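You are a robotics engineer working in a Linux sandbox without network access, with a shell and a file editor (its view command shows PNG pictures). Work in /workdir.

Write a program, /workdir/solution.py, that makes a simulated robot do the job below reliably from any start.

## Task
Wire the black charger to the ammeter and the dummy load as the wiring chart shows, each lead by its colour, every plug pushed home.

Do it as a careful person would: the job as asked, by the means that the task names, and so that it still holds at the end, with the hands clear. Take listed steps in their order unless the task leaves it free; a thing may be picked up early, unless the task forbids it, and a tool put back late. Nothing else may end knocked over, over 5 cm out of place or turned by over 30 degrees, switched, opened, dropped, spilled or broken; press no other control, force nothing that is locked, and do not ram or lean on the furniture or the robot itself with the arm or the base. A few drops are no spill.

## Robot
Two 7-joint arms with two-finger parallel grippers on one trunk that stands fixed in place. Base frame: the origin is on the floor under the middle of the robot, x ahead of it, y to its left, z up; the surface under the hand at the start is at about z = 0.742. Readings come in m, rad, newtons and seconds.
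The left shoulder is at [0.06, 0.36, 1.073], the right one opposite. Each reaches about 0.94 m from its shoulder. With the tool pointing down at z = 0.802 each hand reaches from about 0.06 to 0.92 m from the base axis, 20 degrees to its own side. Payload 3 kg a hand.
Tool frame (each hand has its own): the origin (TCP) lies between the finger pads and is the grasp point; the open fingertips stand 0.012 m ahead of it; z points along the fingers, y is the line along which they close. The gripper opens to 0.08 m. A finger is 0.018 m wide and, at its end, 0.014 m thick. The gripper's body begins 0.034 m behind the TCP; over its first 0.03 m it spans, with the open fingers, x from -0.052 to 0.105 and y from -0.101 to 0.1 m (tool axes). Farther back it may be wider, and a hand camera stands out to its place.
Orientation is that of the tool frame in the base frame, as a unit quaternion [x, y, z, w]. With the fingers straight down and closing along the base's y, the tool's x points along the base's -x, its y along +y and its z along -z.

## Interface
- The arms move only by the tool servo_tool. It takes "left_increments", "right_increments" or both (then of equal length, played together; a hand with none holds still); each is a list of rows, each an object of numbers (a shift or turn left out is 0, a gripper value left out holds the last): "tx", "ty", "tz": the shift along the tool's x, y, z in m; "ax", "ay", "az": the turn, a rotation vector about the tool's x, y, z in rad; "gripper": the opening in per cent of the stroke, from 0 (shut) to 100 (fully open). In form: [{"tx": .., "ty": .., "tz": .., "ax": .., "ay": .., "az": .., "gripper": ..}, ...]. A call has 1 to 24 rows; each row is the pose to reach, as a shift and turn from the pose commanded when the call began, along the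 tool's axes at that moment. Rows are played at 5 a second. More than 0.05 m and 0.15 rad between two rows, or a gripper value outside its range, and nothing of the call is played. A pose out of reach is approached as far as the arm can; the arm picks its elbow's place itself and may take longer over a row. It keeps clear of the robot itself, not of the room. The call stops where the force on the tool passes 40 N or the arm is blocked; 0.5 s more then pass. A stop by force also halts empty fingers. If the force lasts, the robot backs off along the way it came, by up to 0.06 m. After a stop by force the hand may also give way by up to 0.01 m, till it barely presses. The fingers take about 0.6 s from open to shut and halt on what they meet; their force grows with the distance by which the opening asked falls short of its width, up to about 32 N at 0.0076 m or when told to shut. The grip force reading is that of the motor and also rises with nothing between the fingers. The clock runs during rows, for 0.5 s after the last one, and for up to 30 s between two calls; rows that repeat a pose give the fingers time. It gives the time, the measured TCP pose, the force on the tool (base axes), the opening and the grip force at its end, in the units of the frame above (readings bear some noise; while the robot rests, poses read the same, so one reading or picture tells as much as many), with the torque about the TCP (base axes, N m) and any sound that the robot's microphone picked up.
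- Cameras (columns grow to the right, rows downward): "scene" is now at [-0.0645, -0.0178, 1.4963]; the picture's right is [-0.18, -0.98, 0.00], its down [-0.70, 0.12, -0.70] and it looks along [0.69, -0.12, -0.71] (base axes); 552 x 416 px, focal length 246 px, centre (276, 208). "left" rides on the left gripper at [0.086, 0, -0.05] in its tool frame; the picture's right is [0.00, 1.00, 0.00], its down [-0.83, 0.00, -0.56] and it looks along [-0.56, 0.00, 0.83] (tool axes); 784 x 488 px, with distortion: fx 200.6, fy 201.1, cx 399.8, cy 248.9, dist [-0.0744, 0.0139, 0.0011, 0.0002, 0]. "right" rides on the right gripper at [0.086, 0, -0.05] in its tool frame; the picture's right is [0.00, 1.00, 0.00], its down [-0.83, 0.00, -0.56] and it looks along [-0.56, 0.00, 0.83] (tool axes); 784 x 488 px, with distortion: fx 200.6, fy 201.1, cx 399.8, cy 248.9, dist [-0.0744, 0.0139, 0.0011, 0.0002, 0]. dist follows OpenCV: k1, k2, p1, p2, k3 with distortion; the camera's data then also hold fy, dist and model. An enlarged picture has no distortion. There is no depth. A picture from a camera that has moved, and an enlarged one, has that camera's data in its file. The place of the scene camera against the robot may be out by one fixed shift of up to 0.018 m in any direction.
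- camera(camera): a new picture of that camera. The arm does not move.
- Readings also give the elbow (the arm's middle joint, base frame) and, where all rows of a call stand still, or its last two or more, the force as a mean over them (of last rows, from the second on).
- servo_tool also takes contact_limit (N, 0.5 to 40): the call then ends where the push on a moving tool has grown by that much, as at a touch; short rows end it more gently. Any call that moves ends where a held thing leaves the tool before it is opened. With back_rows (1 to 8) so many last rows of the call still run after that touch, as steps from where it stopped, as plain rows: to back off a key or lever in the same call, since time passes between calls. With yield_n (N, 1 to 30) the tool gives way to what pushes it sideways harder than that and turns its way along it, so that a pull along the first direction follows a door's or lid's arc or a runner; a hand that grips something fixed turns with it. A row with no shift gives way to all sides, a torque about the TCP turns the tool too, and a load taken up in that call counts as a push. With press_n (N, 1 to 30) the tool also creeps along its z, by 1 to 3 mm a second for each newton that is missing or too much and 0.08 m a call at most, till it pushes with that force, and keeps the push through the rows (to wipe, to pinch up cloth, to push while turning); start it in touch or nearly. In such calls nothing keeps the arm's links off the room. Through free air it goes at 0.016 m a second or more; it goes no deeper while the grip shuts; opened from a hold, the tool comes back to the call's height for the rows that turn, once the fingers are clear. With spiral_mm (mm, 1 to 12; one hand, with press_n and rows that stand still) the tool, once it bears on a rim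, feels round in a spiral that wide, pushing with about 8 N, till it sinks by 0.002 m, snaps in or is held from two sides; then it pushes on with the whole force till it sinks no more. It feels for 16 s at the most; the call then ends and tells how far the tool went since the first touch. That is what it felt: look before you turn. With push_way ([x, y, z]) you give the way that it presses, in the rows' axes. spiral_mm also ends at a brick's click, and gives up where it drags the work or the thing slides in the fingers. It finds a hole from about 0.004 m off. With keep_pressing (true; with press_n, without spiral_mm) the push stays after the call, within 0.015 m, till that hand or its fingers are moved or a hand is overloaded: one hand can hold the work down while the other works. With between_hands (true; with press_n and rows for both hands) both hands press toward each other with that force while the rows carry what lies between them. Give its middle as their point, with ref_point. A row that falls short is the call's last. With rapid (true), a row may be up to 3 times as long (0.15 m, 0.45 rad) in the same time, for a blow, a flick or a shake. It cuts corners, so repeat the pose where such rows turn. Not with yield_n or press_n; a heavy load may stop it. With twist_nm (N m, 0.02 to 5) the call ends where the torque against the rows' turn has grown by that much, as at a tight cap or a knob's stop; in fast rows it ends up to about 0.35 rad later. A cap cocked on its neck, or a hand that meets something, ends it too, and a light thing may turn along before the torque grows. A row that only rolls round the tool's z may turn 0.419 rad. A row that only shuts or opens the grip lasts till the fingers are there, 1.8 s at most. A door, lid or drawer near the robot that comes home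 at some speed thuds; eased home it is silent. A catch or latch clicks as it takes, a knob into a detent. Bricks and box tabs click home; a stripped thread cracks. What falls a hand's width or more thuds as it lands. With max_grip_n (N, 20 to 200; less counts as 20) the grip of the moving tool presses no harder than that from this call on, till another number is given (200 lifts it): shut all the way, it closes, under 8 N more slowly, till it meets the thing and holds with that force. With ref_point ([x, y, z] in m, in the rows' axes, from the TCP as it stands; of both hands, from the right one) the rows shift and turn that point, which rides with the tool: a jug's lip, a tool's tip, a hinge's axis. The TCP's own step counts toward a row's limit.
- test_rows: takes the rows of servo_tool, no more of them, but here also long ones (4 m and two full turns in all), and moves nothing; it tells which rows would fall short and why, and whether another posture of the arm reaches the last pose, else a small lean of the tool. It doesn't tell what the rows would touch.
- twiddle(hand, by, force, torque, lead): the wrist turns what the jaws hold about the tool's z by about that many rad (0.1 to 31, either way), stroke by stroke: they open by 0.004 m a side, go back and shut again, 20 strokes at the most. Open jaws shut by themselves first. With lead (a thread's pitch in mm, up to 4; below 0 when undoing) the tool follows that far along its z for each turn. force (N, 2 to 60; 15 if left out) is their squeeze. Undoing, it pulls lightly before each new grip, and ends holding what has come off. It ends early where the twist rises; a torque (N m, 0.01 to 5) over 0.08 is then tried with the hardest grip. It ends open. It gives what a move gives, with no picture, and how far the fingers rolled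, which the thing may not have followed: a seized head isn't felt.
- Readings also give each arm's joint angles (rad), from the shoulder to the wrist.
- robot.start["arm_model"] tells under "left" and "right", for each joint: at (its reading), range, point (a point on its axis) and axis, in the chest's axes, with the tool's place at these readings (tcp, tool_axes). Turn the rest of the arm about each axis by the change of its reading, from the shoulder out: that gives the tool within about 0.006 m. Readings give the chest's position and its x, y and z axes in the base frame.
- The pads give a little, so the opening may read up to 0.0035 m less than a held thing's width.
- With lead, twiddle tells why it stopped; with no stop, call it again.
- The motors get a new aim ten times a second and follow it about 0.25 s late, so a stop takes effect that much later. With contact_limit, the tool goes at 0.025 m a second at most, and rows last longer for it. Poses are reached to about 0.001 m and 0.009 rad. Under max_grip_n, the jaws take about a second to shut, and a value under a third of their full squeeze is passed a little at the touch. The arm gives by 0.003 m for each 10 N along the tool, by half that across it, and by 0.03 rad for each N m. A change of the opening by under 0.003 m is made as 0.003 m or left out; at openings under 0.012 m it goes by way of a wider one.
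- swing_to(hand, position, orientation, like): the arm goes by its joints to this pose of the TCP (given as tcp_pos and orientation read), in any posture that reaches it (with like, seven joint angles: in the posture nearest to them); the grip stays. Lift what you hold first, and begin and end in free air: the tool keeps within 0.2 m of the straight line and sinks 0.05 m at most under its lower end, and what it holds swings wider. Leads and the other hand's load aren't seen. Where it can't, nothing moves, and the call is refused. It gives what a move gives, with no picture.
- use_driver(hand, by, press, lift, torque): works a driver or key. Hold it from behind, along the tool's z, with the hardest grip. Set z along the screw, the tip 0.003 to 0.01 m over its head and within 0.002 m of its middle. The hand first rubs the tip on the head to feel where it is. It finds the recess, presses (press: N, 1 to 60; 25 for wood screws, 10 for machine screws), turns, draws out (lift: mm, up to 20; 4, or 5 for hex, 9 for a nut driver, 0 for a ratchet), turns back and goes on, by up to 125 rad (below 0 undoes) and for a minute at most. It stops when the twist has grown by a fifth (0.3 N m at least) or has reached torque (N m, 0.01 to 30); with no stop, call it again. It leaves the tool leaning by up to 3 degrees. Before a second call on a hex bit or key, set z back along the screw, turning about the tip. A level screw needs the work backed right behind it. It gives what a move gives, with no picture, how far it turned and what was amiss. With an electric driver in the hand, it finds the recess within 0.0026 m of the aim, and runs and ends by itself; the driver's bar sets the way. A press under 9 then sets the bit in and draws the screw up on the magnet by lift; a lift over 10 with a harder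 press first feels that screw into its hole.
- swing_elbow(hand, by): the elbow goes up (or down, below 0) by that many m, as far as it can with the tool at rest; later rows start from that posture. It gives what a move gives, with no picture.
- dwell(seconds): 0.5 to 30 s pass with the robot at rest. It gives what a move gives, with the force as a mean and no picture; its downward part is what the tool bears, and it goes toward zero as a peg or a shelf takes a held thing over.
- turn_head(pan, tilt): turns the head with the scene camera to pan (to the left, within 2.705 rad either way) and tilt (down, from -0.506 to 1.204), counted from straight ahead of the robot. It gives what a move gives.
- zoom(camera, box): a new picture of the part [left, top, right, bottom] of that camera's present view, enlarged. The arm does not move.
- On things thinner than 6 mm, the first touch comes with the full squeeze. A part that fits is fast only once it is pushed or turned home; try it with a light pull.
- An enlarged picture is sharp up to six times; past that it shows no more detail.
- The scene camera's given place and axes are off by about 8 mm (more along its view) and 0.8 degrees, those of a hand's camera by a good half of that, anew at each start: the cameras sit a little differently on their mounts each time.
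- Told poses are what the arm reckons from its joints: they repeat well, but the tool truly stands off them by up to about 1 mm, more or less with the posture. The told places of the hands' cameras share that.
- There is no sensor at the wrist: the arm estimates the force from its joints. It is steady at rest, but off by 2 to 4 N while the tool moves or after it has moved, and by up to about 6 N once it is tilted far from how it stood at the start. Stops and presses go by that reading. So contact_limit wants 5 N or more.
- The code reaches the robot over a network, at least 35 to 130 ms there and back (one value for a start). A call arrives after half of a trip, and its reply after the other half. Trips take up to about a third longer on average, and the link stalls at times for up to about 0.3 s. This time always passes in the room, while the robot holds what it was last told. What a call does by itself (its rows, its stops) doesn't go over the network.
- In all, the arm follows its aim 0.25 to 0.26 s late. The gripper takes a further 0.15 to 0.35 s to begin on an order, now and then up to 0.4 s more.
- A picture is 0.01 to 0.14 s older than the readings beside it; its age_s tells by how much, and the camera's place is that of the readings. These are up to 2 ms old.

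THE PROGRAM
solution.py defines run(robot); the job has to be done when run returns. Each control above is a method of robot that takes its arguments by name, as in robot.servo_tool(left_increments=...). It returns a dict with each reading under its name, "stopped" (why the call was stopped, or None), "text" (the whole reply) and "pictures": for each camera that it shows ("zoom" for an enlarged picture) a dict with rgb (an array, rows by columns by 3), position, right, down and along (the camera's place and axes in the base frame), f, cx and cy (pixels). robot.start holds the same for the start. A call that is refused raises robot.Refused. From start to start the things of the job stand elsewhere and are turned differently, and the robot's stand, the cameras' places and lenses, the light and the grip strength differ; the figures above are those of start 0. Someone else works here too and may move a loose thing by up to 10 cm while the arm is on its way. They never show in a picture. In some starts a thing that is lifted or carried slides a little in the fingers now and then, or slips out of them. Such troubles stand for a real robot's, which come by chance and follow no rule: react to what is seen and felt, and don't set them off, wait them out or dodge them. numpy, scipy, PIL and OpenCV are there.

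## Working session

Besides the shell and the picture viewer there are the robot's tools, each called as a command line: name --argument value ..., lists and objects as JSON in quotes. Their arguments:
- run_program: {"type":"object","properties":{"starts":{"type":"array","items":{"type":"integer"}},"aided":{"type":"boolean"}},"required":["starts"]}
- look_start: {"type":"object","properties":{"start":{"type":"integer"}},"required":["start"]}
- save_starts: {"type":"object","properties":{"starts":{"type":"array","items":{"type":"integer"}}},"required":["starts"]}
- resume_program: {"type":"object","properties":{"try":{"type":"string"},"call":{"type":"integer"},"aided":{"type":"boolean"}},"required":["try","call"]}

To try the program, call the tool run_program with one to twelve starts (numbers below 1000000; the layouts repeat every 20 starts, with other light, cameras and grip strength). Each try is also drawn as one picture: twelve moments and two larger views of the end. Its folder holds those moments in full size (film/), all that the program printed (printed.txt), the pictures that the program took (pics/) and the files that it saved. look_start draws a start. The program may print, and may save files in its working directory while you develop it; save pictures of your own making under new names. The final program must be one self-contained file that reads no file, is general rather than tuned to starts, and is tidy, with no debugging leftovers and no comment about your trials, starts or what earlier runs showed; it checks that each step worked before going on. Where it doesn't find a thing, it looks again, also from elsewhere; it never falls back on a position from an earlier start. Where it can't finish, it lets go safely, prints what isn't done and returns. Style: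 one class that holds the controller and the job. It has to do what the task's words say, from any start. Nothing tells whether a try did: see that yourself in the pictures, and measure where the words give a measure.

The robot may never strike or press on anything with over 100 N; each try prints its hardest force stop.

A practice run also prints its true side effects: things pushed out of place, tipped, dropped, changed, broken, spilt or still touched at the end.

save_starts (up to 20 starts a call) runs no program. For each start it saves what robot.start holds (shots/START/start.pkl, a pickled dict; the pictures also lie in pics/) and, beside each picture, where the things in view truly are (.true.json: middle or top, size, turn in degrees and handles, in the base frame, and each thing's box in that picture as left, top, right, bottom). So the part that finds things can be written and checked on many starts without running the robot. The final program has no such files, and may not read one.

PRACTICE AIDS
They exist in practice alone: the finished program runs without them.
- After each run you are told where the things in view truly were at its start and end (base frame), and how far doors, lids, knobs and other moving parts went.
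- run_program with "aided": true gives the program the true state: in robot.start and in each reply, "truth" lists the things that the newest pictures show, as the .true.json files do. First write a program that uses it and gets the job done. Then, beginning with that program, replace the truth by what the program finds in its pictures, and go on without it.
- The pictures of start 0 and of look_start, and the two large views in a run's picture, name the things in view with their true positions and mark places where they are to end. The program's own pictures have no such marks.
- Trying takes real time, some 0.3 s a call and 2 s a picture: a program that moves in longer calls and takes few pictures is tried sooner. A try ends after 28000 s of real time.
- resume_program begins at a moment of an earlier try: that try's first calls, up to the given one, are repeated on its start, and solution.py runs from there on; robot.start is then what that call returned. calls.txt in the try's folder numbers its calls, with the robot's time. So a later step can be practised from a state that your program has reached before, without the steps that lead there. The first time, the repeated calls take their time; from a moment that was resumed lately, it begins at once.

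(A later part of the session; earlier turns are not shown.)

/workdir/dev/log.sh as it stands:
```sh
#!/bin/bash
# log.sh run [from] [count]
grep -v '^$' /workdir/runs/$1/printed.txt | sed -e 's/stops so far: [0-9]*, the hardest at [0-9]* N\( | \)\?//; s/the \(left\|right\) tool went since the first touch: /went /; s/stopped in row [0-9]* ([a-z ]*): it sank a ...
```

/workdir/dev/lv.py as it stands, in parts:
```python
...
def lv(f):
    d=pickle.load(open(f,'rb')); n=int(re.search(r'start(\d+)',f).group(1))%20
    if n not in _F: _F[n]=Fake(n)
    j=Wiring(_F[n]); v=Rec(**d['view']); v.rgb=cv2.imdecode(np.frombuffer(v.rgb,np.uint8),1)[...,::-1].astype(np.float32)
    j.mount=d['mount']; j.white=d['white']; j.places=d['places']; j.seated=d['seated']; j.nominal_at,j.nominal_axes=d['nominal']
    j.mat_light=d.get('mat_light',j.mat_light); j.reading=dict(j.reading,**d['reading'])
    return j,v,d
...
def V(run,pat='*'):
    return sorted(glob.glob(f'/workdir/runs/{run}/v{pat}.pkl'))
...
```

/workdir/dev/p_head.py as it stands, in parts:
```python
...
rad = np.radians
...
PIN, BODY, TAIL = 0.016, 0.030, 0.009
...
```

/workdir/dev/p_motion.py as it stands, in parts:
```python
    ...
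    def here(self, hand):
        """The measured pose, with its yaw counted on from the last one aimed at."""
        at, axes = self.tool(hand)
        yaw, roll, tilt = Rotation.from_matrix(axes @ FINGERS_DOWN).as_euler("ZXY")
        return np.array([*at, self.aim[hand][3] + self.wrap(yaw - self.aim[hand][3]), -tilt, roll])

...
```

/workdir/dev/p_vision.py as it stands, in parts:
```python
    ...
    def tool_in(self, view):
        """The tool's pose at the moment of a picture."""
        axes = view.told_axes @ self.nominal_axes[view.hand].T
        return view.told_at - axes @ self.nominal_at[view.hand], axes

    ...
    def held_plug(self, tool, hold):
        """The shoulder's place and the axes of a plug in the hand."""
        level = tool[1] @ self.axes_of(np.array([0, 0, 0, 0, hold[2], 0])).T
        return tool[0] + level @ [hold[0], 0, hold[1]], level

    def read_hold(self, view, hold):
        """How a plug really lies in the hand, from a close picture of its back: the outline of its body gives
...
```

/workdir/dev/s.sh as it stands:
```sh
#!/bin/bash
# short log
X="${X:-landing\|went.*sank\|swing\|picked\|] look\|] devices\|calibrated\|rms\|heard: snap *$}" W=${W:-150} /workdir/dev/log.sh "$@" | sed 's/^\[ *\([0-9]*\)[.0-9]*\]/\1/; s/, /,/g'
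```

```bash
cd /workdir; sed -n 300,490p dev/p_vision.py; cat dev/lv.py dev/t_hold.py dev/t_plan.py dev/mos.py; ls; ls runs 2>/dev/null | tail -30
```

```text
                                               for aside in (-0.005, 0, 0.005))
        way = self.white[view.hand] * CABLE_TINT[colour]
        ridge = np.minimum((line - left) @ way, (line - right) @ way)
        strength = np.clip(ridge / (0.2 * np.median(left + right) / 2 + 3), 0, 1) * seen
        loose = cv2.dilate(strength, np.ones((1, 5))).mean(0)
        return angles[0, np.argmax(loose + strength.mean(0))], float(loose.max())

    def has_cable(self, view, plug):
        return self.follow_cable(view, plug.colour, self.along(plug, BODY + TAIL) - 0.003 * UP, plug.yaw + np.pi)[1]

    def trace_cable(self, plug):
        """Points of a plug's cable, every 2 cm from its tail on, as far as it shows clearly."""
        points, yaw = [self.along(plug, BODY + TAIL) - 0.003 * UP], plug.yaw + np.pi
        for _ in range(6):
            yaw, clear = self.follow_cable(self.best_view(points[-1]), plug.colour, points[-1], yaw)
            if clear < 0.5:
                break
            points.append(points[-1] + 0.02 * self.heading(yaw))
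        return points[1:]

    def best_view(self, point):
        """The sharpest of the top view's pictures that shows a point with its surroundings."""
        around = point + 0.05 * np.array([[(1, 0, 0), (0, 1, 0), (-1, 0, 0), (0, -1, 0)]])
        return next((view for view in self.bench.views[:0:-1] if self.sample(view, around)[1].all()), self.bench.views[0])

    def has_ends(self, view, plug):
        """How much more of the plug's colour shows at its tail than at its pin, from -1 to 1."""
        beyond, across = np.meshgrid(np.linspace(0.003, 0.008, 6), [-0.002, 0, 0.002])
        spots = np.vstack([beyond + 0.002, -BODY - beyond])[..., None] * [1, 0, 0] + np.vstack([across] * 2)[..., None] * [0, 1, 0]
        rgb = self.sample(view, plug.at + spots @ self.plug_axes(plug.yaw).T)[0]
        shown = self.likeness(view, rgb, plug.colour, self.ground_light(view, plug))
        return float(shown[3:].mean() - shown[:3].mean())

    def surroundings(self, view, plug):
        along, across = np.meshgrid(np.linspace(-0.045, 0.02, 14), [-0.02, -0.016, -0.012, 0.012, 0.016, 0.02])
        points = plug.at + along[..., None] * self.heading(plug.yaw) + across[..., None] * self.heading(plug.yaw + np.pi / 2)
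        return self.sample(view, points)[0] * self.white[view.hand]

    def ground_light(self, view, plug):
        return np.percentile(self.surroundings(view, plug).max(-1), 65)

    def on_bench(self, view, plug):
        """The share of a plug's surroundings that has the bench's pale, even colour."""
        rgb = self.surroundings(view, plug)
        pale = (np.ptp(rgb, axis=-1) < 0.25 * rgb.max(-1)) & (rgb.max(-1) > 0.45 * self.mat_light[view.hand])
        return float(pale.mean())

    def find_plugs(self, colour):
        """Whatever looks like a plug of a colour in the top view, the least doubtful first."""
        own = self.bench.shown[colour]
        other = np.max([layer for c, layer in self.bench.shown.items() if c != colour], 0)
        shown = np.maximum(own, other * np.clip(2.5 * cv2.blur(own, (13, 13)), 0, 0.8))
        core = cv2.blur(shown, (9, 9))
        peaks = (core > 0.65) & (core >= cv2.dilate(core, np.ones((9, 9))))
        count, _, _, centres = cv2.connectedComponentsWithStats(cv2.dilate(peaks.astype(np.uint8), np.ones((3, 3))))
        found, tried = [], []
        for score, row, col, yaw in sorted((self.match_plug(shown, col, row) for col, row in centres[1:count]), reverse=True):
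            centre = self.bench.corner + np.array([row, col, 0]) * 0.001
            if score < 0.35 or len(tried) == 8 or any(np.linalg.norm(centre - point) < 0.011 for point in tried):
                continue
            tried.append(centre)
            view = self.best_view(centre)
            plugs = [self.fit_plug(view, colour, centre + BODY / 2 * self.heading(a), a) for a in (yaw, yaw + np.pi)]
            for plug in plugs:
                plug.doubt += (0.15 * (1 - self.has_cable(view, plug)) + 0.15 * (1 - self.has_ends(view, plug))
                               + max(0.65 - self.on_bench(view, plug), 0))
            found.append(min(plugs, key=lambda p: p.doubt))
        return sorted(found, key=lambda p: p.doubt)

    @staticmethod
    def match_plug(shown, col, row):
        """Best place and yaw of a plug's body near a cell of a top view in millimetres, with its score."""
        along, across = np.meshgrid(np.arange(-34, 35), np.arange(-23, 24), indexing="ij")
        a, b = along[10:-10, 8:-8], np.abs(across[10:-10, 8:-8])
        inside = (np.abs(a) <= 13) & (b <= 5)
        outside = ((b >= 11) & (np.abs(a) <= 18)) | ((np.abs(a) >= 20) & (b >= 5) & (b <= 8))
        kernel = (inside / inside.sum() - outside / outside.sum()).astype(np.float32)
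        best = (-1.0, row, col, 0.0)
        for yaw in rad(np.arange(0, 180, 7.5)):
            c, s = np.cos(yaw), np.sin(yaw)
            turned = cv2.remap(shown, (col + s * along + c * across).astype(np.float32),
                               (row + c * along - s * across).astype(np.float32), cv2.INTER_LINEAR)
            _, score, _, (j, i) = cv2.minMaxLoc(cv2.matchTemplate(turned, kernel, cv2.TM_CCORR))
            best = max(best, (score, row + c * (i - 10) - s * (j - 8), col + s * (i - 10) + c * (j - 8), yaw))
        return best

    def outline_edges(self, view, at, axes):
        """The edges that make up a plug's outline in a picture, as pairs of points in the plug's frame."""
        edges = []
        for solid, shortest in zip(self.plug_solids(), (0.002, 0.005, 0.005)):
            hull = solid[cv2.convexHull(self.project(view, at + solid @ axes.T).astype(np.float32), returnPoints=False)[:, 0]]
            for a, b in zip(hull, np.roll(hull, -1, 0)):
                length = np.linalg.norm(b - a)
                cuts = np.linspace(a, b, int(length / 0.007) + 2)
                edges += list(zip(cuts, cuts[1:])) if length > shortest else []
        return np.array(edges)

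    def edge_steps(self, view, edges, reach):
        """The step of colour across each of some straight edges, given for many trial poses as pairs of points."""
        ends = self.project(view, edges)
        line = ends[..., 1, :] - ends[..., 0, :]
        normals = line[..., None, ::-1] * [1, -1] / (np.linalg.norm(line, axis=-1)[..., None, None] + 1e-6)
        pixels = np.linspace(ends[..., 0, :], ends[..., 1, :], 6, axis=-2)[..., 1:-1, :]
        image = cv2.GaussianBlur(np.sqrt(view.rgb), (0, 0), 0.6 * reach)
        one, other = (cv2.remap(image, (pixels + side * reach * normals).reshape(len(edges), -1, 2).astype(np.float32), None,
                                cv2.INTER_LINEAR, borderMode=cv2.BORDER_REPLICATE) for side in (-1, 1))
        return np.linalg.norm((one - other).reshape(len(edges), -1, 4, 3).mean(2), axis=-1)

    def fit_edges(self, view, at, axes, edges, spread, tries=16000):
        """Shifts and turns a plug, within a spread along and about its own axes, till the given edges lie on
        steps of colour in a sharp picture. Gives its place, its axes and the mean strength of the steps."""
        middle = np.array([-BODY / 2, 0, 0])
        eye, eye_axes = self.eye(view)
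        lengths = np.linalg.norm(np.diff(self.project(view, at + edges @ axes.T), axis=1)[:, 0], axis=1)
        scale = view.focal[0] / ((at + axes @ middle - eye) @ eye_axes[:, 2])
        best = np.zeros((1, 6))
        for share, stray, gap in ((1, 1, 0.0005), (0.25, 0.15, 0.0004), (0.2, 0.08, 0.0003), (0.12, 0.04, 0.0002), (0.1, 0.02, 0.00015)):
            count = int(share * tries)
            moves = best[self.random.integers(len(best), size=count)] + stray * self.random.uniform(-1, 1, (count, 6)) * spread
            turns = axes @ Rotation.from_rotvec(moves[:, 3:]).as_matrix()
            places = at + (middle + moves[:, :3]) @ axes.T
            moved = places[:, None] + (edges - middle).reshape(-1, 3) @ turns.transpose(0, 2, 1)
            scores = np.sqrt(self.edge_steps(view, moved.reshape(count, -1, 2, 3), max(gap * scale, 1.2))) @ lengths / lengths.sum()
            order = np.argsort(-scores)
            best = moves[order[:max(count // 100, 5)]]
        return places[order[0]] - turns[order[0]] @ middle, turns[order[0]], float(scores[order[0]])

    def held_plug(self, tool, hold):
        """The shoulder's place and the axes of a plug in the hand."""
        level = tool[1] @ self.axes_of(np.array([0, 0, 0, 0, hold[2], 0])).T
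        return tool[0] + level @ [hold[0], 0, hold[1]], level

    def read_hold(self, view, hold):
        """How a plug really lies in the hand, from a close picture of its back: the outline of its body gives
        its place, and the rims of its tail give its pitch. Also tells how clear the outline is."""
        def ring(x, corners):
            points = np.insert(np.array(corners, float), 0, x, axis=1)
            return np.stack([points[:-1], points[1:]], 1)

        a, b = PLUG_HALF + 0.0001, FLAT + 0.0001
        back = np.array([CHAMFER - BODY, 0, 0])
        outline = ring(back[0], [(a, b), (b, a), (0, a), (-b, a), (-a, b), (-a, 0), (-a, -b), (-b, -a), (0, -a), (b, -a), (a, -b), (a, 0), (a, b)])
        arc = np.array([(np.cos(t), np.sin(t)) for t in rad(np.arange(0, 181, 30))])
        rims = np.vstack([ring(-BODY, 0.00445 * arc), ring(-BODY - TAIL, 0.00283 * arc)])
        tool = self.tool_in(view)
        at, axes, score = self.fit_edges(view, *self.held_plug(tool, hold + [0.001, 0.001, 0]), outline, [0.005, 0.003, 0.005, 0.04, 0, 0], tries=24000)
        pitches = rad(np.arange(-20, 20.1, 0.25))
        turns = axes @ Rotation.from_euler("Y", -pitches[:, None]).as_matrix()
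        steps = self.edge_steps(view, at + axes @ back + np.einsum("nij,ekj->neki", turns, rims - back), 1.8)
        best = np.argmax(steps[:, :6].mean(1) * steps[:, 6:].mean(1))
        offset = turns[best].T @ (at + axes @ back - tool[0]) - back
        return np.array([offset[0], offset[2], hold[2] - pitches[best]]), score

    def body_shows(self, view, plug):
        """The share of a plug's top that has its colour in a picture; what other leads hide counts half."""
        grid = np.stack(np.meshgrid(np.linspace(-0.026, -0.004, 12), np.linspace(-0.004, 0.004, 5), 0.005), -1)[:, :, 0]
        rgb = self.sample(view, plug.at + grid @ self.plug_axes(plug.yaw).T)[0]
        own, other = self.own_and_other(view, rgb, plug.colour, self.ground_light(view, plug))
        return float((own + other / 2).mean())

    def refine_plug(self, view, plug):
        """A lying plug's exact place in a close picture, or None if it isn't about where it was seen."""
        found = []
        for at, yaw in ((plug.at, plug.yaw), (plug.at - BODY * self.heading(plug.yaw), plug.yaw + np.pi)):
            axes = self.plug_axes(yaw)
            at, axes, score = self.fit_edges(view, at, axes, self.outline_edges(view, at, axes), [0.008, 0.007, 0, 0, 0, 0.25])
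            fit = Rec(colour=plug.colour, at=at, yaw=np.arctan2(axes[1, 0], axes[0, 0]))
            fit.score = score * (1 + 0.3 * self.has_ends(view, fit))
            if self.body_shows(view, fit) > 0.6:
                found.append(fit)
        return max(found, key=lambda fit: fit.score, default=None)

    @staticmethod
    def wrap(angle):
        return (angle + np.pi) % (2 * np.pi) - np.pi

    @staticmethod
    def box_distance(points, middle, yaw, half):
        """Distance of points from an upright box (negative inside)."""
        c, s = np.cos(yaw), np.sin(yaw)
        over = np.abs((points - middle) @ np.array([[c, -s, 0], [s, c, 0], [0, 0, 1]])) - half
        return np.linalg.norm(np.maximum(over, 0), axis=-1) + np.minimum(over.max(-1), 0)

    def case_distance(self, device, points):
        width, depth, height = DEVICES[device].size
        place = self.places[device]
        middle = np.append(place[:2], TABLE) + depth / 2 * self.heading(place[3])
        return self.box_distance(points, middle, place[3], np.array([depth / 2, width / 2, height]))

import sys,pickle,time,glob,re
exec(open('/workdir/solution.py').read().split('import pickle, time, traceback')[0])
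np.set_printoptions(precision=4, suppress=True, linewidth=220)
class Fake:
    Refused=Exception
    def __init__(s,n): s.start=pickle.load(open(f'/workdir/shots/{n%20}/start.pkl','rb'))
_F={}
def lv(f):
    d=pickle.load(open(f,'rb')); n=int(re.search(r'start(\d+)',f).group(1))%20
    if n not in _F: _F[n]=Fake(n)
    j=Wiring(_F[n]); v=Rec(**d['view']); v.rgb=cv2.imdecode(np.frombuffer(v.rgb,np.uint8),1)[...,::-1].astype(np.float32)
    j.mount=d['mount']; j.white=d['white']; j.places=d['places']; j.seated=d['seated']; j.nominal_at,j.nominal_axes=d['nominal']
    j.mat_light=d.get('mat_light',j.mat_light); j.reading=dict(j.reading,**d['reading'])
    return j,v,d
def bgr(v): return np.ascontiguousarray(v.rgb[...,::-1].astype(np.uint8))
def draw(j,v,im,at,axes,col=(255,0,255),s=1):
    for so in j.plug_solids():
        h=cv2.convexHull(((j.project(v,at+so@axes.T)+0.5)*s*16-8).astype(np.int32)); cv2.polylines(im,[h],True,col,1,cv2.LINE_AA,4)
def sheet(ims,out,cols=3,W=520,names=None):
    ims=[cv2.resize(i,None,fx=W/i.shape[1],fy=W/i.shape[1],interpolation=cv2.INTER_AREA if W<i.shape[1] else cv2.INTER_CUBIC) for i in ims]
    H=max(i.shape[0] for i in ims); S=np.zeros(((len(ims)+cols-1)//cols*H,cols*W,3),np.uint8)
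    for k,i in enumerate(ims):
        if names: cv2.putText(i,names[k],(3,14),0,0.5,(255,0,255),1)
        S[k//cols*H:k//cols*H+i.shape[0],k%cols*W:k%cols*W+min(W,i.shape[1])]=i[:,:W]
    cv2.imwrite(out,S)
def V(run,pat='*'):
    return sorted(glob.glob(f'/workdir/runs/{run}/v{pat}.pkl'))
if __name__=='__main__':
    # lv.py run cols W n n n
    run=sys.argv[1]; fs=[V(run,'%03d_*'%int(n))[0] for n in sys.argv[4:]]
    sheet([bgr(lv(f)[1]) for f in fs],'/workdir/pics/s.png',int(sys.argv[2]),int(sys.argv[3]),[f.split('/')[-1][:-4] for f in fs])
def crop(run,n,p,m=0.1,j0=None):
    f=V(run,'%03d_*'%n)[0]; j,v,d=lv(f)
    c=j.project(v,p); r=np.abs(j.project(v,np.array(p)+[0,m,0])-c).max()
    im=cv2.getRectSubPix(bgr(v),(int(2*r),int(1.4*r)),(float(c[0]),float(c[1])))[::-1,::-1]
    return np.ascontiguousarray(np.clip((im/255.)**0.6*255,0,255).astype(np.uint8))
from lv import *
def true_hold(j,hand,d):
    pose=j.here(hand); T=[t for t in d['truth'] if t['name'].endswith(' banana plug')]
    if not T: return None
    t=min(T,key=lambda t:np.linalg.norm(t['centre']-pose[:3])); pitch=rad(t['tilt']-90)
    F=Rotation.from_euler('ZX',[pose[3],pose[5]]).as_matrix(); c=F.T@(t['centre']-pose[:3]); pitch/=np.cos(pose[5])
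    sh=c+0.0115*np.array([np.cos(pitch),0,np.sin(pitch)])
    return np.array([sh[0]*np.cos(pitch)+sh[2]*np.sin(pitch),-sh[0]*np.sin(pitch)+sh[2]*np.cos(pitch),pose[4]-pitch])
ims=[];names=[];K=np.array([1000,1000,57.3])
for run in sys.argv[1:]:
  for f in V(run,'*holdZ'):
    j,v,d=lv(f); im=bgr(v); t=time.time(); h,s=j.read_hold(v,d['hold']); th=true_hold(j,v.hand,d); T=j.tool_in(v)
    def tip(h): a,x=j.held_plug(T,h); return (a+x[:,0]*PIN)[2]*1000
    print(run,f[-14:-10],(h*K).round(1),'err',None if th is None else ((h-th)*K).round(1),round(s,2),round(time.time()-t,1))
    at,ax=j.held_plug(T,h); im=np.clip((im/255.)**0.7*255,0,255).astype(np.uint8); draw(j,v,im,at,ax)
    c=j.project(v,at+ax@[-BODY,0,0]); ims.append(cv2.getRectSubPix(im,(280,280),(float(c[0]),float(c[1])))); names.append(f[-14:-10])
sheet(ims,'/workdir/pics/s.png',6,260,names)
from t_find import *
def show(m): return None if not m else '%s %s %s %s c%.2f %s'%(m.act.__name__,m.plug.colour,m.hand[0],getattr(m,'device',''),m.cost,[np.r_[p[:2].round(3),np.degrees(p[3:]).round()].tolist() for p in m.path])
if __name__=='__main__':
  ims=[]
  for a in sys.argv[1:]:
    r,_,k=a.partition(':'); j,d=old(V(r,'%03d_*'%int(k))[0]) if r<'011' else bench(r,int(k or 0))
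    j.loose=[p for c in CHART if j.free_sockets(c) for p in j.likely_plugs(c)]; j.park=lambda h:None; j.arm_follows=lambda h,p:True
    t=time.time(); m=j.next_move(); print(a,'stuck',[(p.colour[0],round(float(j.nearest_case(j.middle(p))[0]),3)) for p in j.stuck],'obs',[s for s in j.free_sockets() if j.obstructs(s)],show(m),'%.1fs'%(time.time()-t))
from lv import *
def bench(run,k=0):
    fs=V(run,'*_ov.pkl'.replace('.pkl','')); f=fs[k]; n=int(re.search(r'/v(\d+)',f).group(1))
    j,v,d=lv(f); hs=[lv(V(run,'%03d_*'%m)[0])[1] for m in (n-2,n-1)]; x,y=j.panel_line()
    j.bench=j.top_view([v,*hs],(x-0.1,y),(0.26,0.5)); return j,d
def im_of(j): return np.clip(j.bench.rgb[::-1,::-1,::-1]*1.2,0,255).astype(np.uint8).copy()
def px(j,p): c=(np.asarray(p)-j.bench.corner)*1000; h,w=j.bench.seen.shape; return int(w-1-c[1]),int(h-1-c[0])
if __name__=='__main__':
    sheet([im_of(bench(r)[0])[70:500] for r in sys.argv[3:]],'/workdir/pics/s.png',int(sys.argv[1]),int(sys.argv[2]),sys.argv[3:])
__pycache__
dev
pics
runs
shots
solution.py
start0
tr.py
007_start1
007_start13
007_start17
007_start8
008_start1
009_start1
010_start1
010_start8
011_start0
011_start10
011_start11
011_start2
011_start3
011_start4
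011_start5
011_start6
011_start7
011_start9
012_start8
013_start8
014_start6
014_start9
015_start0
015_start3
015_start4
015_start6
016_start13
016_start17
016_start2
016_start5
```

```bash
cd /workdir; export X='landing\|went.*sank\|swing\|picked\|] look\|] devices\|calibrated\|rms\|heard: snap *|* *$\|INSERT True'; W=150 dev/s.sh 016_start2; echo; W=150 dev/s.sh 016_start5
```

```text
51 MOVE relay black left c0.23 [[0.511,-0.016,-88,8,0],[0.469,0.014,-114,8,0]] v16 stuck yyb 5s
70 * TOUCH row 5
89 MOVE rake black right c0.57 [[0.579,-0.022,-0,12,0],[0.541,-0.022,-0,12,0]] v21 stuck yyb 7s
115 MOVE rake yellow left c1.09 [[0.586,0.132,-0,12,0],[0.551,0.116,-0,12,0]] v25 stuck yy 8s
132 MOVE relay yellow left c0.27 [[0.534,0.118,-101,8,0],[0.467,0.132,-66,8,0]] v29 stuck y 4s
163 MOVE rake yellow left c0.75 [[0.622,0.155,-0,33,0],[0.527,0.111,-0,33,0]] v34 stuck y 3s
177 * stopped in row 9 (left hand): the force on the tool passed its limit at 40 N 
184 MOVE rake yellow left c0.58 [[0.605,0.115,-0,12,0],[0.552,0.115,-0,12,0]] v38 stuck y 4s
204 MOVE wire yellow left ammeter c1.84 [[0.467,0.129,-91,27,0],[0.632,0.001,-0,27,0]] v42 stuck 2s
225 hold [ 21.8 -13. 26.6] > [ 21.2 -11.9 26.3] err [-0.4 1.6 0.2] w 0.0121
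242 MOVE wire yellow left load c1.71 [[0.537,0.116,-95,27,0],[0.632,-0.107,-0,27,0]] v48 stuck 3s
267 hold [ 22.1 -12.3 27.4] > [ 22.7 -11.5 27.9] err [-0.9 1.6 0. ] w 0.0121
297 MOVE wire black right load c2.54 [[0.466,0.005,75,27,0],[0.631,-0.195,-0,27,0]] v54 stuck 8s
318 hold [ 22.1 -13.7 27. ] > [ 29. -13.4 28.2] err [-1. 0.4 0.2] w 0.0117
349 MOVE relay black left c0.26 [[0.517,-0.02,-56,8,0],[0.485,0.017,-136,8,0]] v60 stuck 6s
378 MOVE wire black left charger c1.65 [[0.48,0.012,52,27,0],[0.627,0.203,-0,27,0]] v65 stuck 3s
399 hold [ 22. -13.3 26.8] > [ 21.2 -10.1 32.6] err [-2.7 1.2 0.3] w 0.0121
419 MOVE rake green left c0.47 [[0.469,0.203,-0,12,0],[0.424,0.203,-0,12,0]] v72 stuck 3s
438 MOVE wire green left charger c1.49 [[0.494,0.199,-84,27,0],[0.627,0.248,-0,27,0]] v76 stuck 2s
459 hold [ 21.7 -12.7 27.2] > [ 21.6 -11.5 27.7] err [-1. 1.7 0.8] w 0.0121
480 MOVE wire green left load c2.58 [[0.416,0.175,-90,27,0],[0.632,-0.151,-0,27,0]] v83 stuck 1s
502 hold [ 21.6 -13.1 27.1] > [ 22.5 -12.2 27.3] err [-0.4 1.3 0.3] w 0.0121
530 MOVE wire red right ammeter c2.34 [[0.49,0.012,108,27,0],[0.633,0.049,-0,27,0]] v89 stuck 8s
551 hold [ 22.8 -12.6 27. ] > [ 22.9 -11.3 30. ] err [-2.2 1. 0.2] w 0.0121
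570 MOVE wire red right charger c2.90 [[0.413,-0.071,105,27,0],[0.627,0.159,-0,27,0]] v95 stuck 1s
595 hold [ 21.6 -12.9 27.1] > [ 21.7 -12.2 27.6] err [-2.5 0.5 0.5] w 0.0121
620 END seated 8
end

54 MOVE rake black right c0.67 [[0.547,-0.22,0,12,0],[0.466,-0.258,0,12,0]] v16 stuck ybb 6s
81 MOVE relay yellow left c0.36 [[0.482,0.061,-100,8,0],[0.507,-0.025,0,8,0]] v20 stuck yb 7s
112 MOVE rake yellow left c0.56 [[0.55,0.058,0,12,0],[0.497,0.058,0,12,0]] v25 stuck yb 3s
147 MOVE rake black right c0.59 [[0.583,-0.193,0,33,0],[0.5,-0.193,0,33,0]] v29 stuck b 10s
Trying again: the right arm fell short of its aim
184 MOVE wire yellow left ammeter c0.72 [[0.508,-0.025,-30,27,0],[0.582,-0.048,0,27,0]] v33 stuck 9s
202 hold [ 21.7 -13. 27. ] > [ 22.6 -12.9 27.2] err [-1. -0.4 0. ] w 0.0123
218 MOVE wire yellow left load c1.67 [[0.487,0.043,-98,27,0],[0.583,-0.155,0,27,0]] v39 stuck 3s
242 hold [ 21.2 -12.3 27.1] > [ 21.2 -12.4 26.8] err [-0.5 0.3 -0.1] w 0.0123
274 MOVE wire black right load c1.83 [[0.448,-0.229,139,27,0],[0.583,-0.243,0,27,0]] v45 stuck 10s
296 hold [ 21.9 -12.8 26.8] > [ 22.6 -12.9 27.1] err [1. 0.6 0.4] w 0.0123
330 MOVE relay black left c0.29 [[0.5,-0.214,-42,8,0],[0.458,-0.187,-114,8,0]] v51 stuck 4s
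367 MOVE wire black right charger c2.05 [[0.456,-0.19,75,27,0],[0.593,0.147,2,27,0]] v56 stuck 6s
390 hold [ 22.4 -12.8 27.2] > [ 22.3 -13.2 27.7] err [-0.4 0.9 0.8] w 0.0123
410 MOVE wire red right ammeter c1.81 [[0.425,-0.14,87,27,0],[0.582,0,0,27,0]] v63 stuck 2s
432 hold [ 21.5 -12.3 27.1] > [ 22.2 -12.5 27.6] err [0.4 0.4 0.5] w 0.0123
449 MOVE wire red right charger c2.93 [[0.353,-0.184,95,27,0],[0.594,0.106,2,27,-16]] v69 stuck 3s
Trying again: the right arm fell short of its aim
487 MOVE rake red right c0.72 [[0.417,-0.078,0,12,0],[0.417,-0.123,0,12,0]] v74 stuck 2s
496 * TOUCH row 5
497 * stopped in row 5 (right hand): the force on the tool passed its limit at 40 N 
509 MOVE wire red left charger c1.68 [[0.436,-0.086,47,31,0],[0.594,0.103,2,31,0]] v78 stuck 4s
Trying again: there is no room to grip the red plug
527 MOVE rake red right c0.98 [[0.376,-0.156,0,12,0],[0.437,-0.216,0,12,0]] v83 stuck 4s
549 MOVE wire red right charger c2.27 [[0.428,-0.112,85,27,0],[0.595,0.106,2,27,-16]] v87 stuck 1s
570 hold [ 22.1 -12.7 27.2] > [ 22. -13.4 27.4] err [-0.7 0.1 0.7] w 0.0123
597 MOVE wire green left load c2.36 [[0.425,-0.02,-89,27,0],[0.583,-0.199,0,27,0]] v94 stuck 4s
620 hold [ 21.5 -12.3 26.7] > [ 26.9 -10. 32.5] err [-0.1 0.6 0.7] w 0.0123
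638 MOVE wire green left charger c2.74 [[0.387,-0.004,-62,27,0],[0.591,0.191,2,27,0]] v100 stuck 1s
Trying again: the plug has slid too far in the fingers
668 * TOUCH row 3
681 MOVE wire green left charger c0.84 [[0.484,0.196,-11,27,0],[0.591,0.19,2,27,0]] v107 stuck 1s
Trying again: the left arm fell short of its aim
704 MOVE wire green left charger c0.89 [[0.469,0.202,-2,27,0],[0.591,0.191,2,27,0]] v112 stuck 1s
722 hold [ 21.4 -13.1 27.2] > [ 22. -12.3 29.7] err [-1.3 1. 0.7] w 0.0123
751 END seated 8
end
```

```bash
cd /workdir; ls runs/016_start5 | grep -v '^v' ; cat dev/log.sh; awk 'NR<=3' runs/016_start5/calls.txt | cut -c1-400; grep -n . runs/016_start5/calls.txt | awk -F'[ ]+' '{print}' | sed -n '1,2000p' | grep -E ' (16[0-9]|17[0-5]|46[0-9]|47[0-5]|69[0-9])\.[0-9]* s' | cut -c1-260
```

```text
calls.txt
film
film.png
pics
printed.txt
solution.py
#!/bin/bash
# log.sh run [from] [count]
grep -v '^$' /workdir/runs/$1/printed.txt | sed -e 's/stops so far: [0-9]*, the hardest at [0-9]* N\( | \)\?//; s/the \(left\|right\) tool went since the first touch: /went /; s/stopped in row [0-9]* ([a-z ]*): it sank and bears again, or is held from two sides/sank/; s/stopped in row \([0-9]*\) ([a-z ]*): the force on the tool changed by as much as was asked/TOUCH row \1/; s/\.0,/,/g; s/\.0\]/]/g; s/  */ /g; s/(the readings.*//; s/ \[\]$//' | grep -v '\* *$' | grep -v "${X:-^zzz}" | cut -c1-${W:-200} | tail -n +${2:-1} | head -${3:-200}
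1 3.0 s servo_tool
2 6.3 s servo_tool
3 6.5 s camera
87:87 160.2 s servo_tool
88:88 163.6 s servo_tool
89:89 165.5 s servo_tool
90:90 167.4 s servo_tool
91:91 170.8 s servo_tool
92:92 170.9 s zoom
93:93 171.2 s zoom
94:94 171.4 s zoom
95:95 171.6 s camera
247:247 460.2 s servo_tool
248:248 461.4 s servo_tool
249:249 463.3 s servo_tool
250:250 464.4 s servo_tool
251:251 465.7 s servo_tool
252:252 467.7 s servo_tool
253:253 471.1 s servo_tool
254:254 472.2 s servo_tool
381:381 690.5 s servo_tool
382:382 691.8 s servo_tool
383:383 693.6 s servo_tool
384:384 695.0 s servo_tool
385:385 696.6 s servo_tool
386:386 698.0 s servo_tool
387:387 699.8 s servo_tool
```

```bash
cd /workdir; X='xxxx' W=200 dev/s.sh 016_start5 | awk '($1>=140 && $1<=185) || ($1>=449 && $1<=510) || ($1>=636 && $1<=705) || /Trying/' | grep -v '^[0-9]* look'
```

```text
141 swing [0.773,-0.101,0.005,2.244,-0.002,0.997,0.778]
147 MOVE rake black right c0.59 [[0.583,-0.193,0,33,0],[0.5,-0.193,0,33,0]] v29 stuck b 10s
Trying again: the right arm fell short of its aim
176 swing [0.681,-0.204,0.017,2.356,0.009,0.986,0.695]
184 MOVE wire yellow left ammeter c0.72 [[0.508,-0.025,-30,27,0],[0.582,-0.048,0,27,0]] v33 stuck 9s
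449 MOVE wire red right charger c2.93 [[0.353,-0.184,95,27,0],[0.594,0.106,2,27,-16]] v69 stuck 3s
456 landing 0.000 clutter 0.00
467 picked err [-0.2 -0. ] hold [ 21.9433 -12.8 27.1038] w 0.0123 grip 25.0
Trying again: the right arm fell short of its aim
482 swing [0.592,-0.281,0.037,2.435,0.005,0.988,0.627]
487 MOVE rake red right c0.72 [[0.417,-0.078,0,12,0],[0.417,-0.123,0,12,0]] v74 stuck 2s
496 * TOUCH row 5
497 * stopped in row 5 (right hand): the force on the tool passed its limit at 40 N 
509 MOVE wire red left charger c1.68 [[0.436,-0.086,47,31,0],[0.594,0.103,2,31,0]] v78 stuck 4s
Trying again: there is no room to grip the red plug
638 MOVE wire green left charger c2.74 [[0.387,-0.004,-62,27,0],[0.591,0.191,2,27,0]] v100 stuck 1s
643 landing -0.030 clutter 0.26
655 picked err [-1.8 0.7] hold [ 21.4045 -12.2 26.7439] w 0.0123 grip 25.3
Trying again: the plug has slid too far in the fingers
668 * TOUCH row 3
674 swing [0.436,-0.433,0.007,2.574,0.003,0.998,0.433]
681 MOVE wire green left charger c0.84 [[0.484,0.196,-11,27,0],[0.591,0.19,2,27,0]] v107 stuck 1s
686 landing 0.000 clutter 0.00
Trying again: the left arm fell short of its aim
704 MOVE wire green left charger c0.89 [[0.469,0.202,-2,27,0],[0.591,0.191,2,27,0]] v112 stuck 1s
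```

```bash
cd /workdir/dev; cat > t_hold2.py <<'E'
from lv import *
import sys
def true_hold(j,hand,d):
    pose=j.here(hand); T=[t for t in d['truth'] if t['name'].endswith(' banana plug')]
    if not T: return None
    t=min(T,key=lambda t:np.linalg.norm(t['centre']-pose[:3])); pitch=rad(t['tilt']-90)
    F=Rotation.from_euler('ZX',[pose[3],pose[5]]).as_matrix(); c=F.T@(t['centre']-pose[:3]); pitch/=np.cos(pose[5])
    sh=c+0.0115*np.array([np.cos(pitch),0,np.sin(pitch)])
    return np.array([sh[0]*np.cos(pitch)+sh[2]*np.sin(pitch),-sh[0]*np.sin(pitch)+sh[2]*np.cos(pitch),pose[4]-pitch])
K=np.array([1000,1000,57.3])
if __name__=='__main__':
 for run in sys.argv[1:]:
  for f in V(run,'*holdZ'):
    j,v,d=lv(f); t=time.time(); h,s=j.read_hold(v,d['hold']); th=true_hold(j,v.hand,d); T=j.tool_in(v)
    if th is None: continue
    def tip(h): a,x=j.held_plug(T,h); return (a+x[:,0]*PIN)[2]*1000
    print(run[2:],f[-14:-10],d['colour'][0],'true d',((th-d['hold'])*K).round(1),'err',((h-th)*K).round(1),'tip meas %.1f geo %.1f'%(tip(h)-tip(th),tip(d['hold'])-tip(th)),round(s,2))
E
python3 t_hold2.py 016_start17 016_start2 016_start5 016_start13
```

```text
6_start17 v031 y true d [0.4 0.4 0.1] err [-0.3  1.  -6.9] tip meas 5.3 geo -0.3 1.26
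6_start17 v032 y true d [-0.1 -1.7  8. ] err [-0.2  2.3 -8.3] tip meas 7.4 geo 6.6 1.26
6_start17 v042 b true d [-0.  -0.1 -0.3] err [0.8 0.2 0.1] tip meas 0.1 geo -0.1 1.64
6_start17 v057 b true d [1.  0.  0.2] err [ 6.9  0.1 13.5] tip meas -10.2 geo 0.2 1.11
6_start17 v058 b true d [ -7.   -0.2 -16.5] err [12.2  1.7 30.3] tip meas -22.2 geo -12.1 1.07
6_start17 v065 b true d [ 0.5 -0.4 -0.7] err [ 4.4 -0.6 -0.5] tip meas -0.1 geo -0.1 1.18
6_start17 v071 y true d [ 1.6 -0.1  0.3] err [ 0.3 -0.1 -0. ] tip meas -0.1 geo 0.3 1.88
6_start17 v077 y true d [ 1.2  4.4 16.3] err [ -0.2   3.  -35.1] tip meas 24.5 geo 5.4 1.04
6_start17 v098 y true d [2.  2.2 6.6] err [-1.9  1.1 -9.1] tip meas 7.3 geo 2.4 1.38
6_start17 v099 y true d [ 1.3 -1.   8.7] err [-2.1  1.1 -6.7] tip meas 5.7 geo 7.0 1.19
6_start17 v105 y true d [ 0.7 -0.6 -0.1] err [ -3.7   1.6 -14.6] tip meas 11.0 geo 0.5 1.2
6_start17 v106 y true d [11.6 -2.6 54.6] err [-11.    6.1 -41.9] tip meas 33.5 geo 38.2 0.73
6_start17 v117 y true d [0.1 0.8 1.4] err [1.5 1.8 1.4] tip meas 0.9 geo 0.1 1.49
6_start17 v129 r true d [ 0.5 -0.1 -0.8] err [0.  0.5 0.3] tip meas 0.4 geo -0.4 1.53
6_start17 v135 r true d [ 2.6 -1.2  0.1] err [0.1 0.9 0.2] tip meas 0.8 geo 1.2 1.98
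6_start17 v151 g true d [ 0.4  0.3 -0.3] err [-0.1 -0.5 -0.2] tip meas -0.3 geo -0.5 1.46
6_start17 v156 g true d [-0.2  0.2 -0.1] err [ 0.9 -0.5 -0.1] tip meas -0.4 geo -0.3 1.46
6_start2 v044 y true d [-0.3 -0.5 -0.5] err [-0.5  1.6  0.2] tip meas 1.4 geo 0.2 1.54
6_start2 v050 y true d [ 1.4 -0.8  0.5] err [-0.8  1.6  0. ] tip meas 1.5 geo 1.1 1.49
6_start2 v056 b true d [ 7.8 -0.1  1.1] err [-0.9  0.4  0.2] tip meas 0.3 geo 0.9 1.6
6_start2 v068 b true d [1.9 2.  5.5] err [-2.7  1.1  0.3] tip meas 1.2 geo 1.7 1.42
6_start2 v079 g true d [ 0.9 -0.5 -0.3] err [-1.1  1.7  0.8] tip meas 1.2 geo 0.3 1.4
6_start2 v085 g true d [ 1.3 -0.4 -0. ] err [-0.7  1.3  0.3] tip meas 1.1 geo 0.4 1.31
6_start2 v091 r true d [2.2 0.3 2.8] err [-2.1  1.   0.2] tip meas 1.0 geo 1.7 1.77
6_start2 v098 r true d [2.6 0.2 0. ] err [-2.4  0.5  0.5] tip meas 0.1 geo -0.2 1.57
6_start5 v035 y true d [1.9 0.5 0.2] err [-1.1 -0.4  0. ] tip meas -0.4 geo -0.3 1.63
6_start5 v041 y true d [ 0.5 -0.4 -0.1] err [-0.5  0.3 -0.1] tip meas 0.4 geo 0.3 1.52
6_start5 v047 b true d [-0.3 -0.7 -0.1] err [1.1 0.5 0.4] tip meas 0.3 geo 0.6 1.65
6_start5 v059 b true d [ 0.4 -1.3 -0.3] err [-0.1  0.9  0.8] tip meas 0.4 geo 1.1 1.36
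6_start5 v065 r true d [ 0.3 -0.6 -0. ] err [0.4 0.4 0.3] tip meas 0.3 geo 0.6 1.74
6_start5 v090 r true d [ 0.6 -0.8 -0.4] err [-0.5  0.   0.7] tip meas -0.4 geo 0.5 1.73
6_start5 v096 g true d [5.6 1.7 5.1] err [0.1 0.6 0.7] tip meas 0.1 geo 2.1 1.27
6_start5 v103 g true d [ 1.1 -0.1 -0.4] err [ -4.8   2.8 -16.6] tip meas 12.7 geo -0.2 1.29
6_start5 v115 g true d [ 2.  -0.2  1.8] err [-1.4  1.   0.7] tip meas 0.6 geo 1.4 1.39
6_start13 v038 y true d [ 0.4 -0.5 -0.7] err [0.4 1.2 0.5] tip meas 0.9 geo 0.0 1.73
6_start13 v052 b true d [ 0.3 -0.4  0.1] err [0.7 0.4 0.2] tip meas 0.3 geo 0.4 1.67
6_start13 v058 r true d [ 0.6 -0.4 -0.4] err [-0.7  0.1  0.4] tip meas -0.1 geo 0.2 1.85
6_start13 v073 b true d [ 0.5 -0.4  0.2] err [ 2.1  0.2 -0.7] tip meas 0.6 geo 0.5 1.08
6_start13 v239 g true d [-0.3 -0.7  0. ] err [ 0.2  0.9 -0. ] tip meas 0.9 geo 0.7 1.41
6_start13 v246 g true d [ 0.4 -0.2 -0.3] err [-0.1  0.2  0.5] tip meas -0.2 geo -0.0 1.55
```

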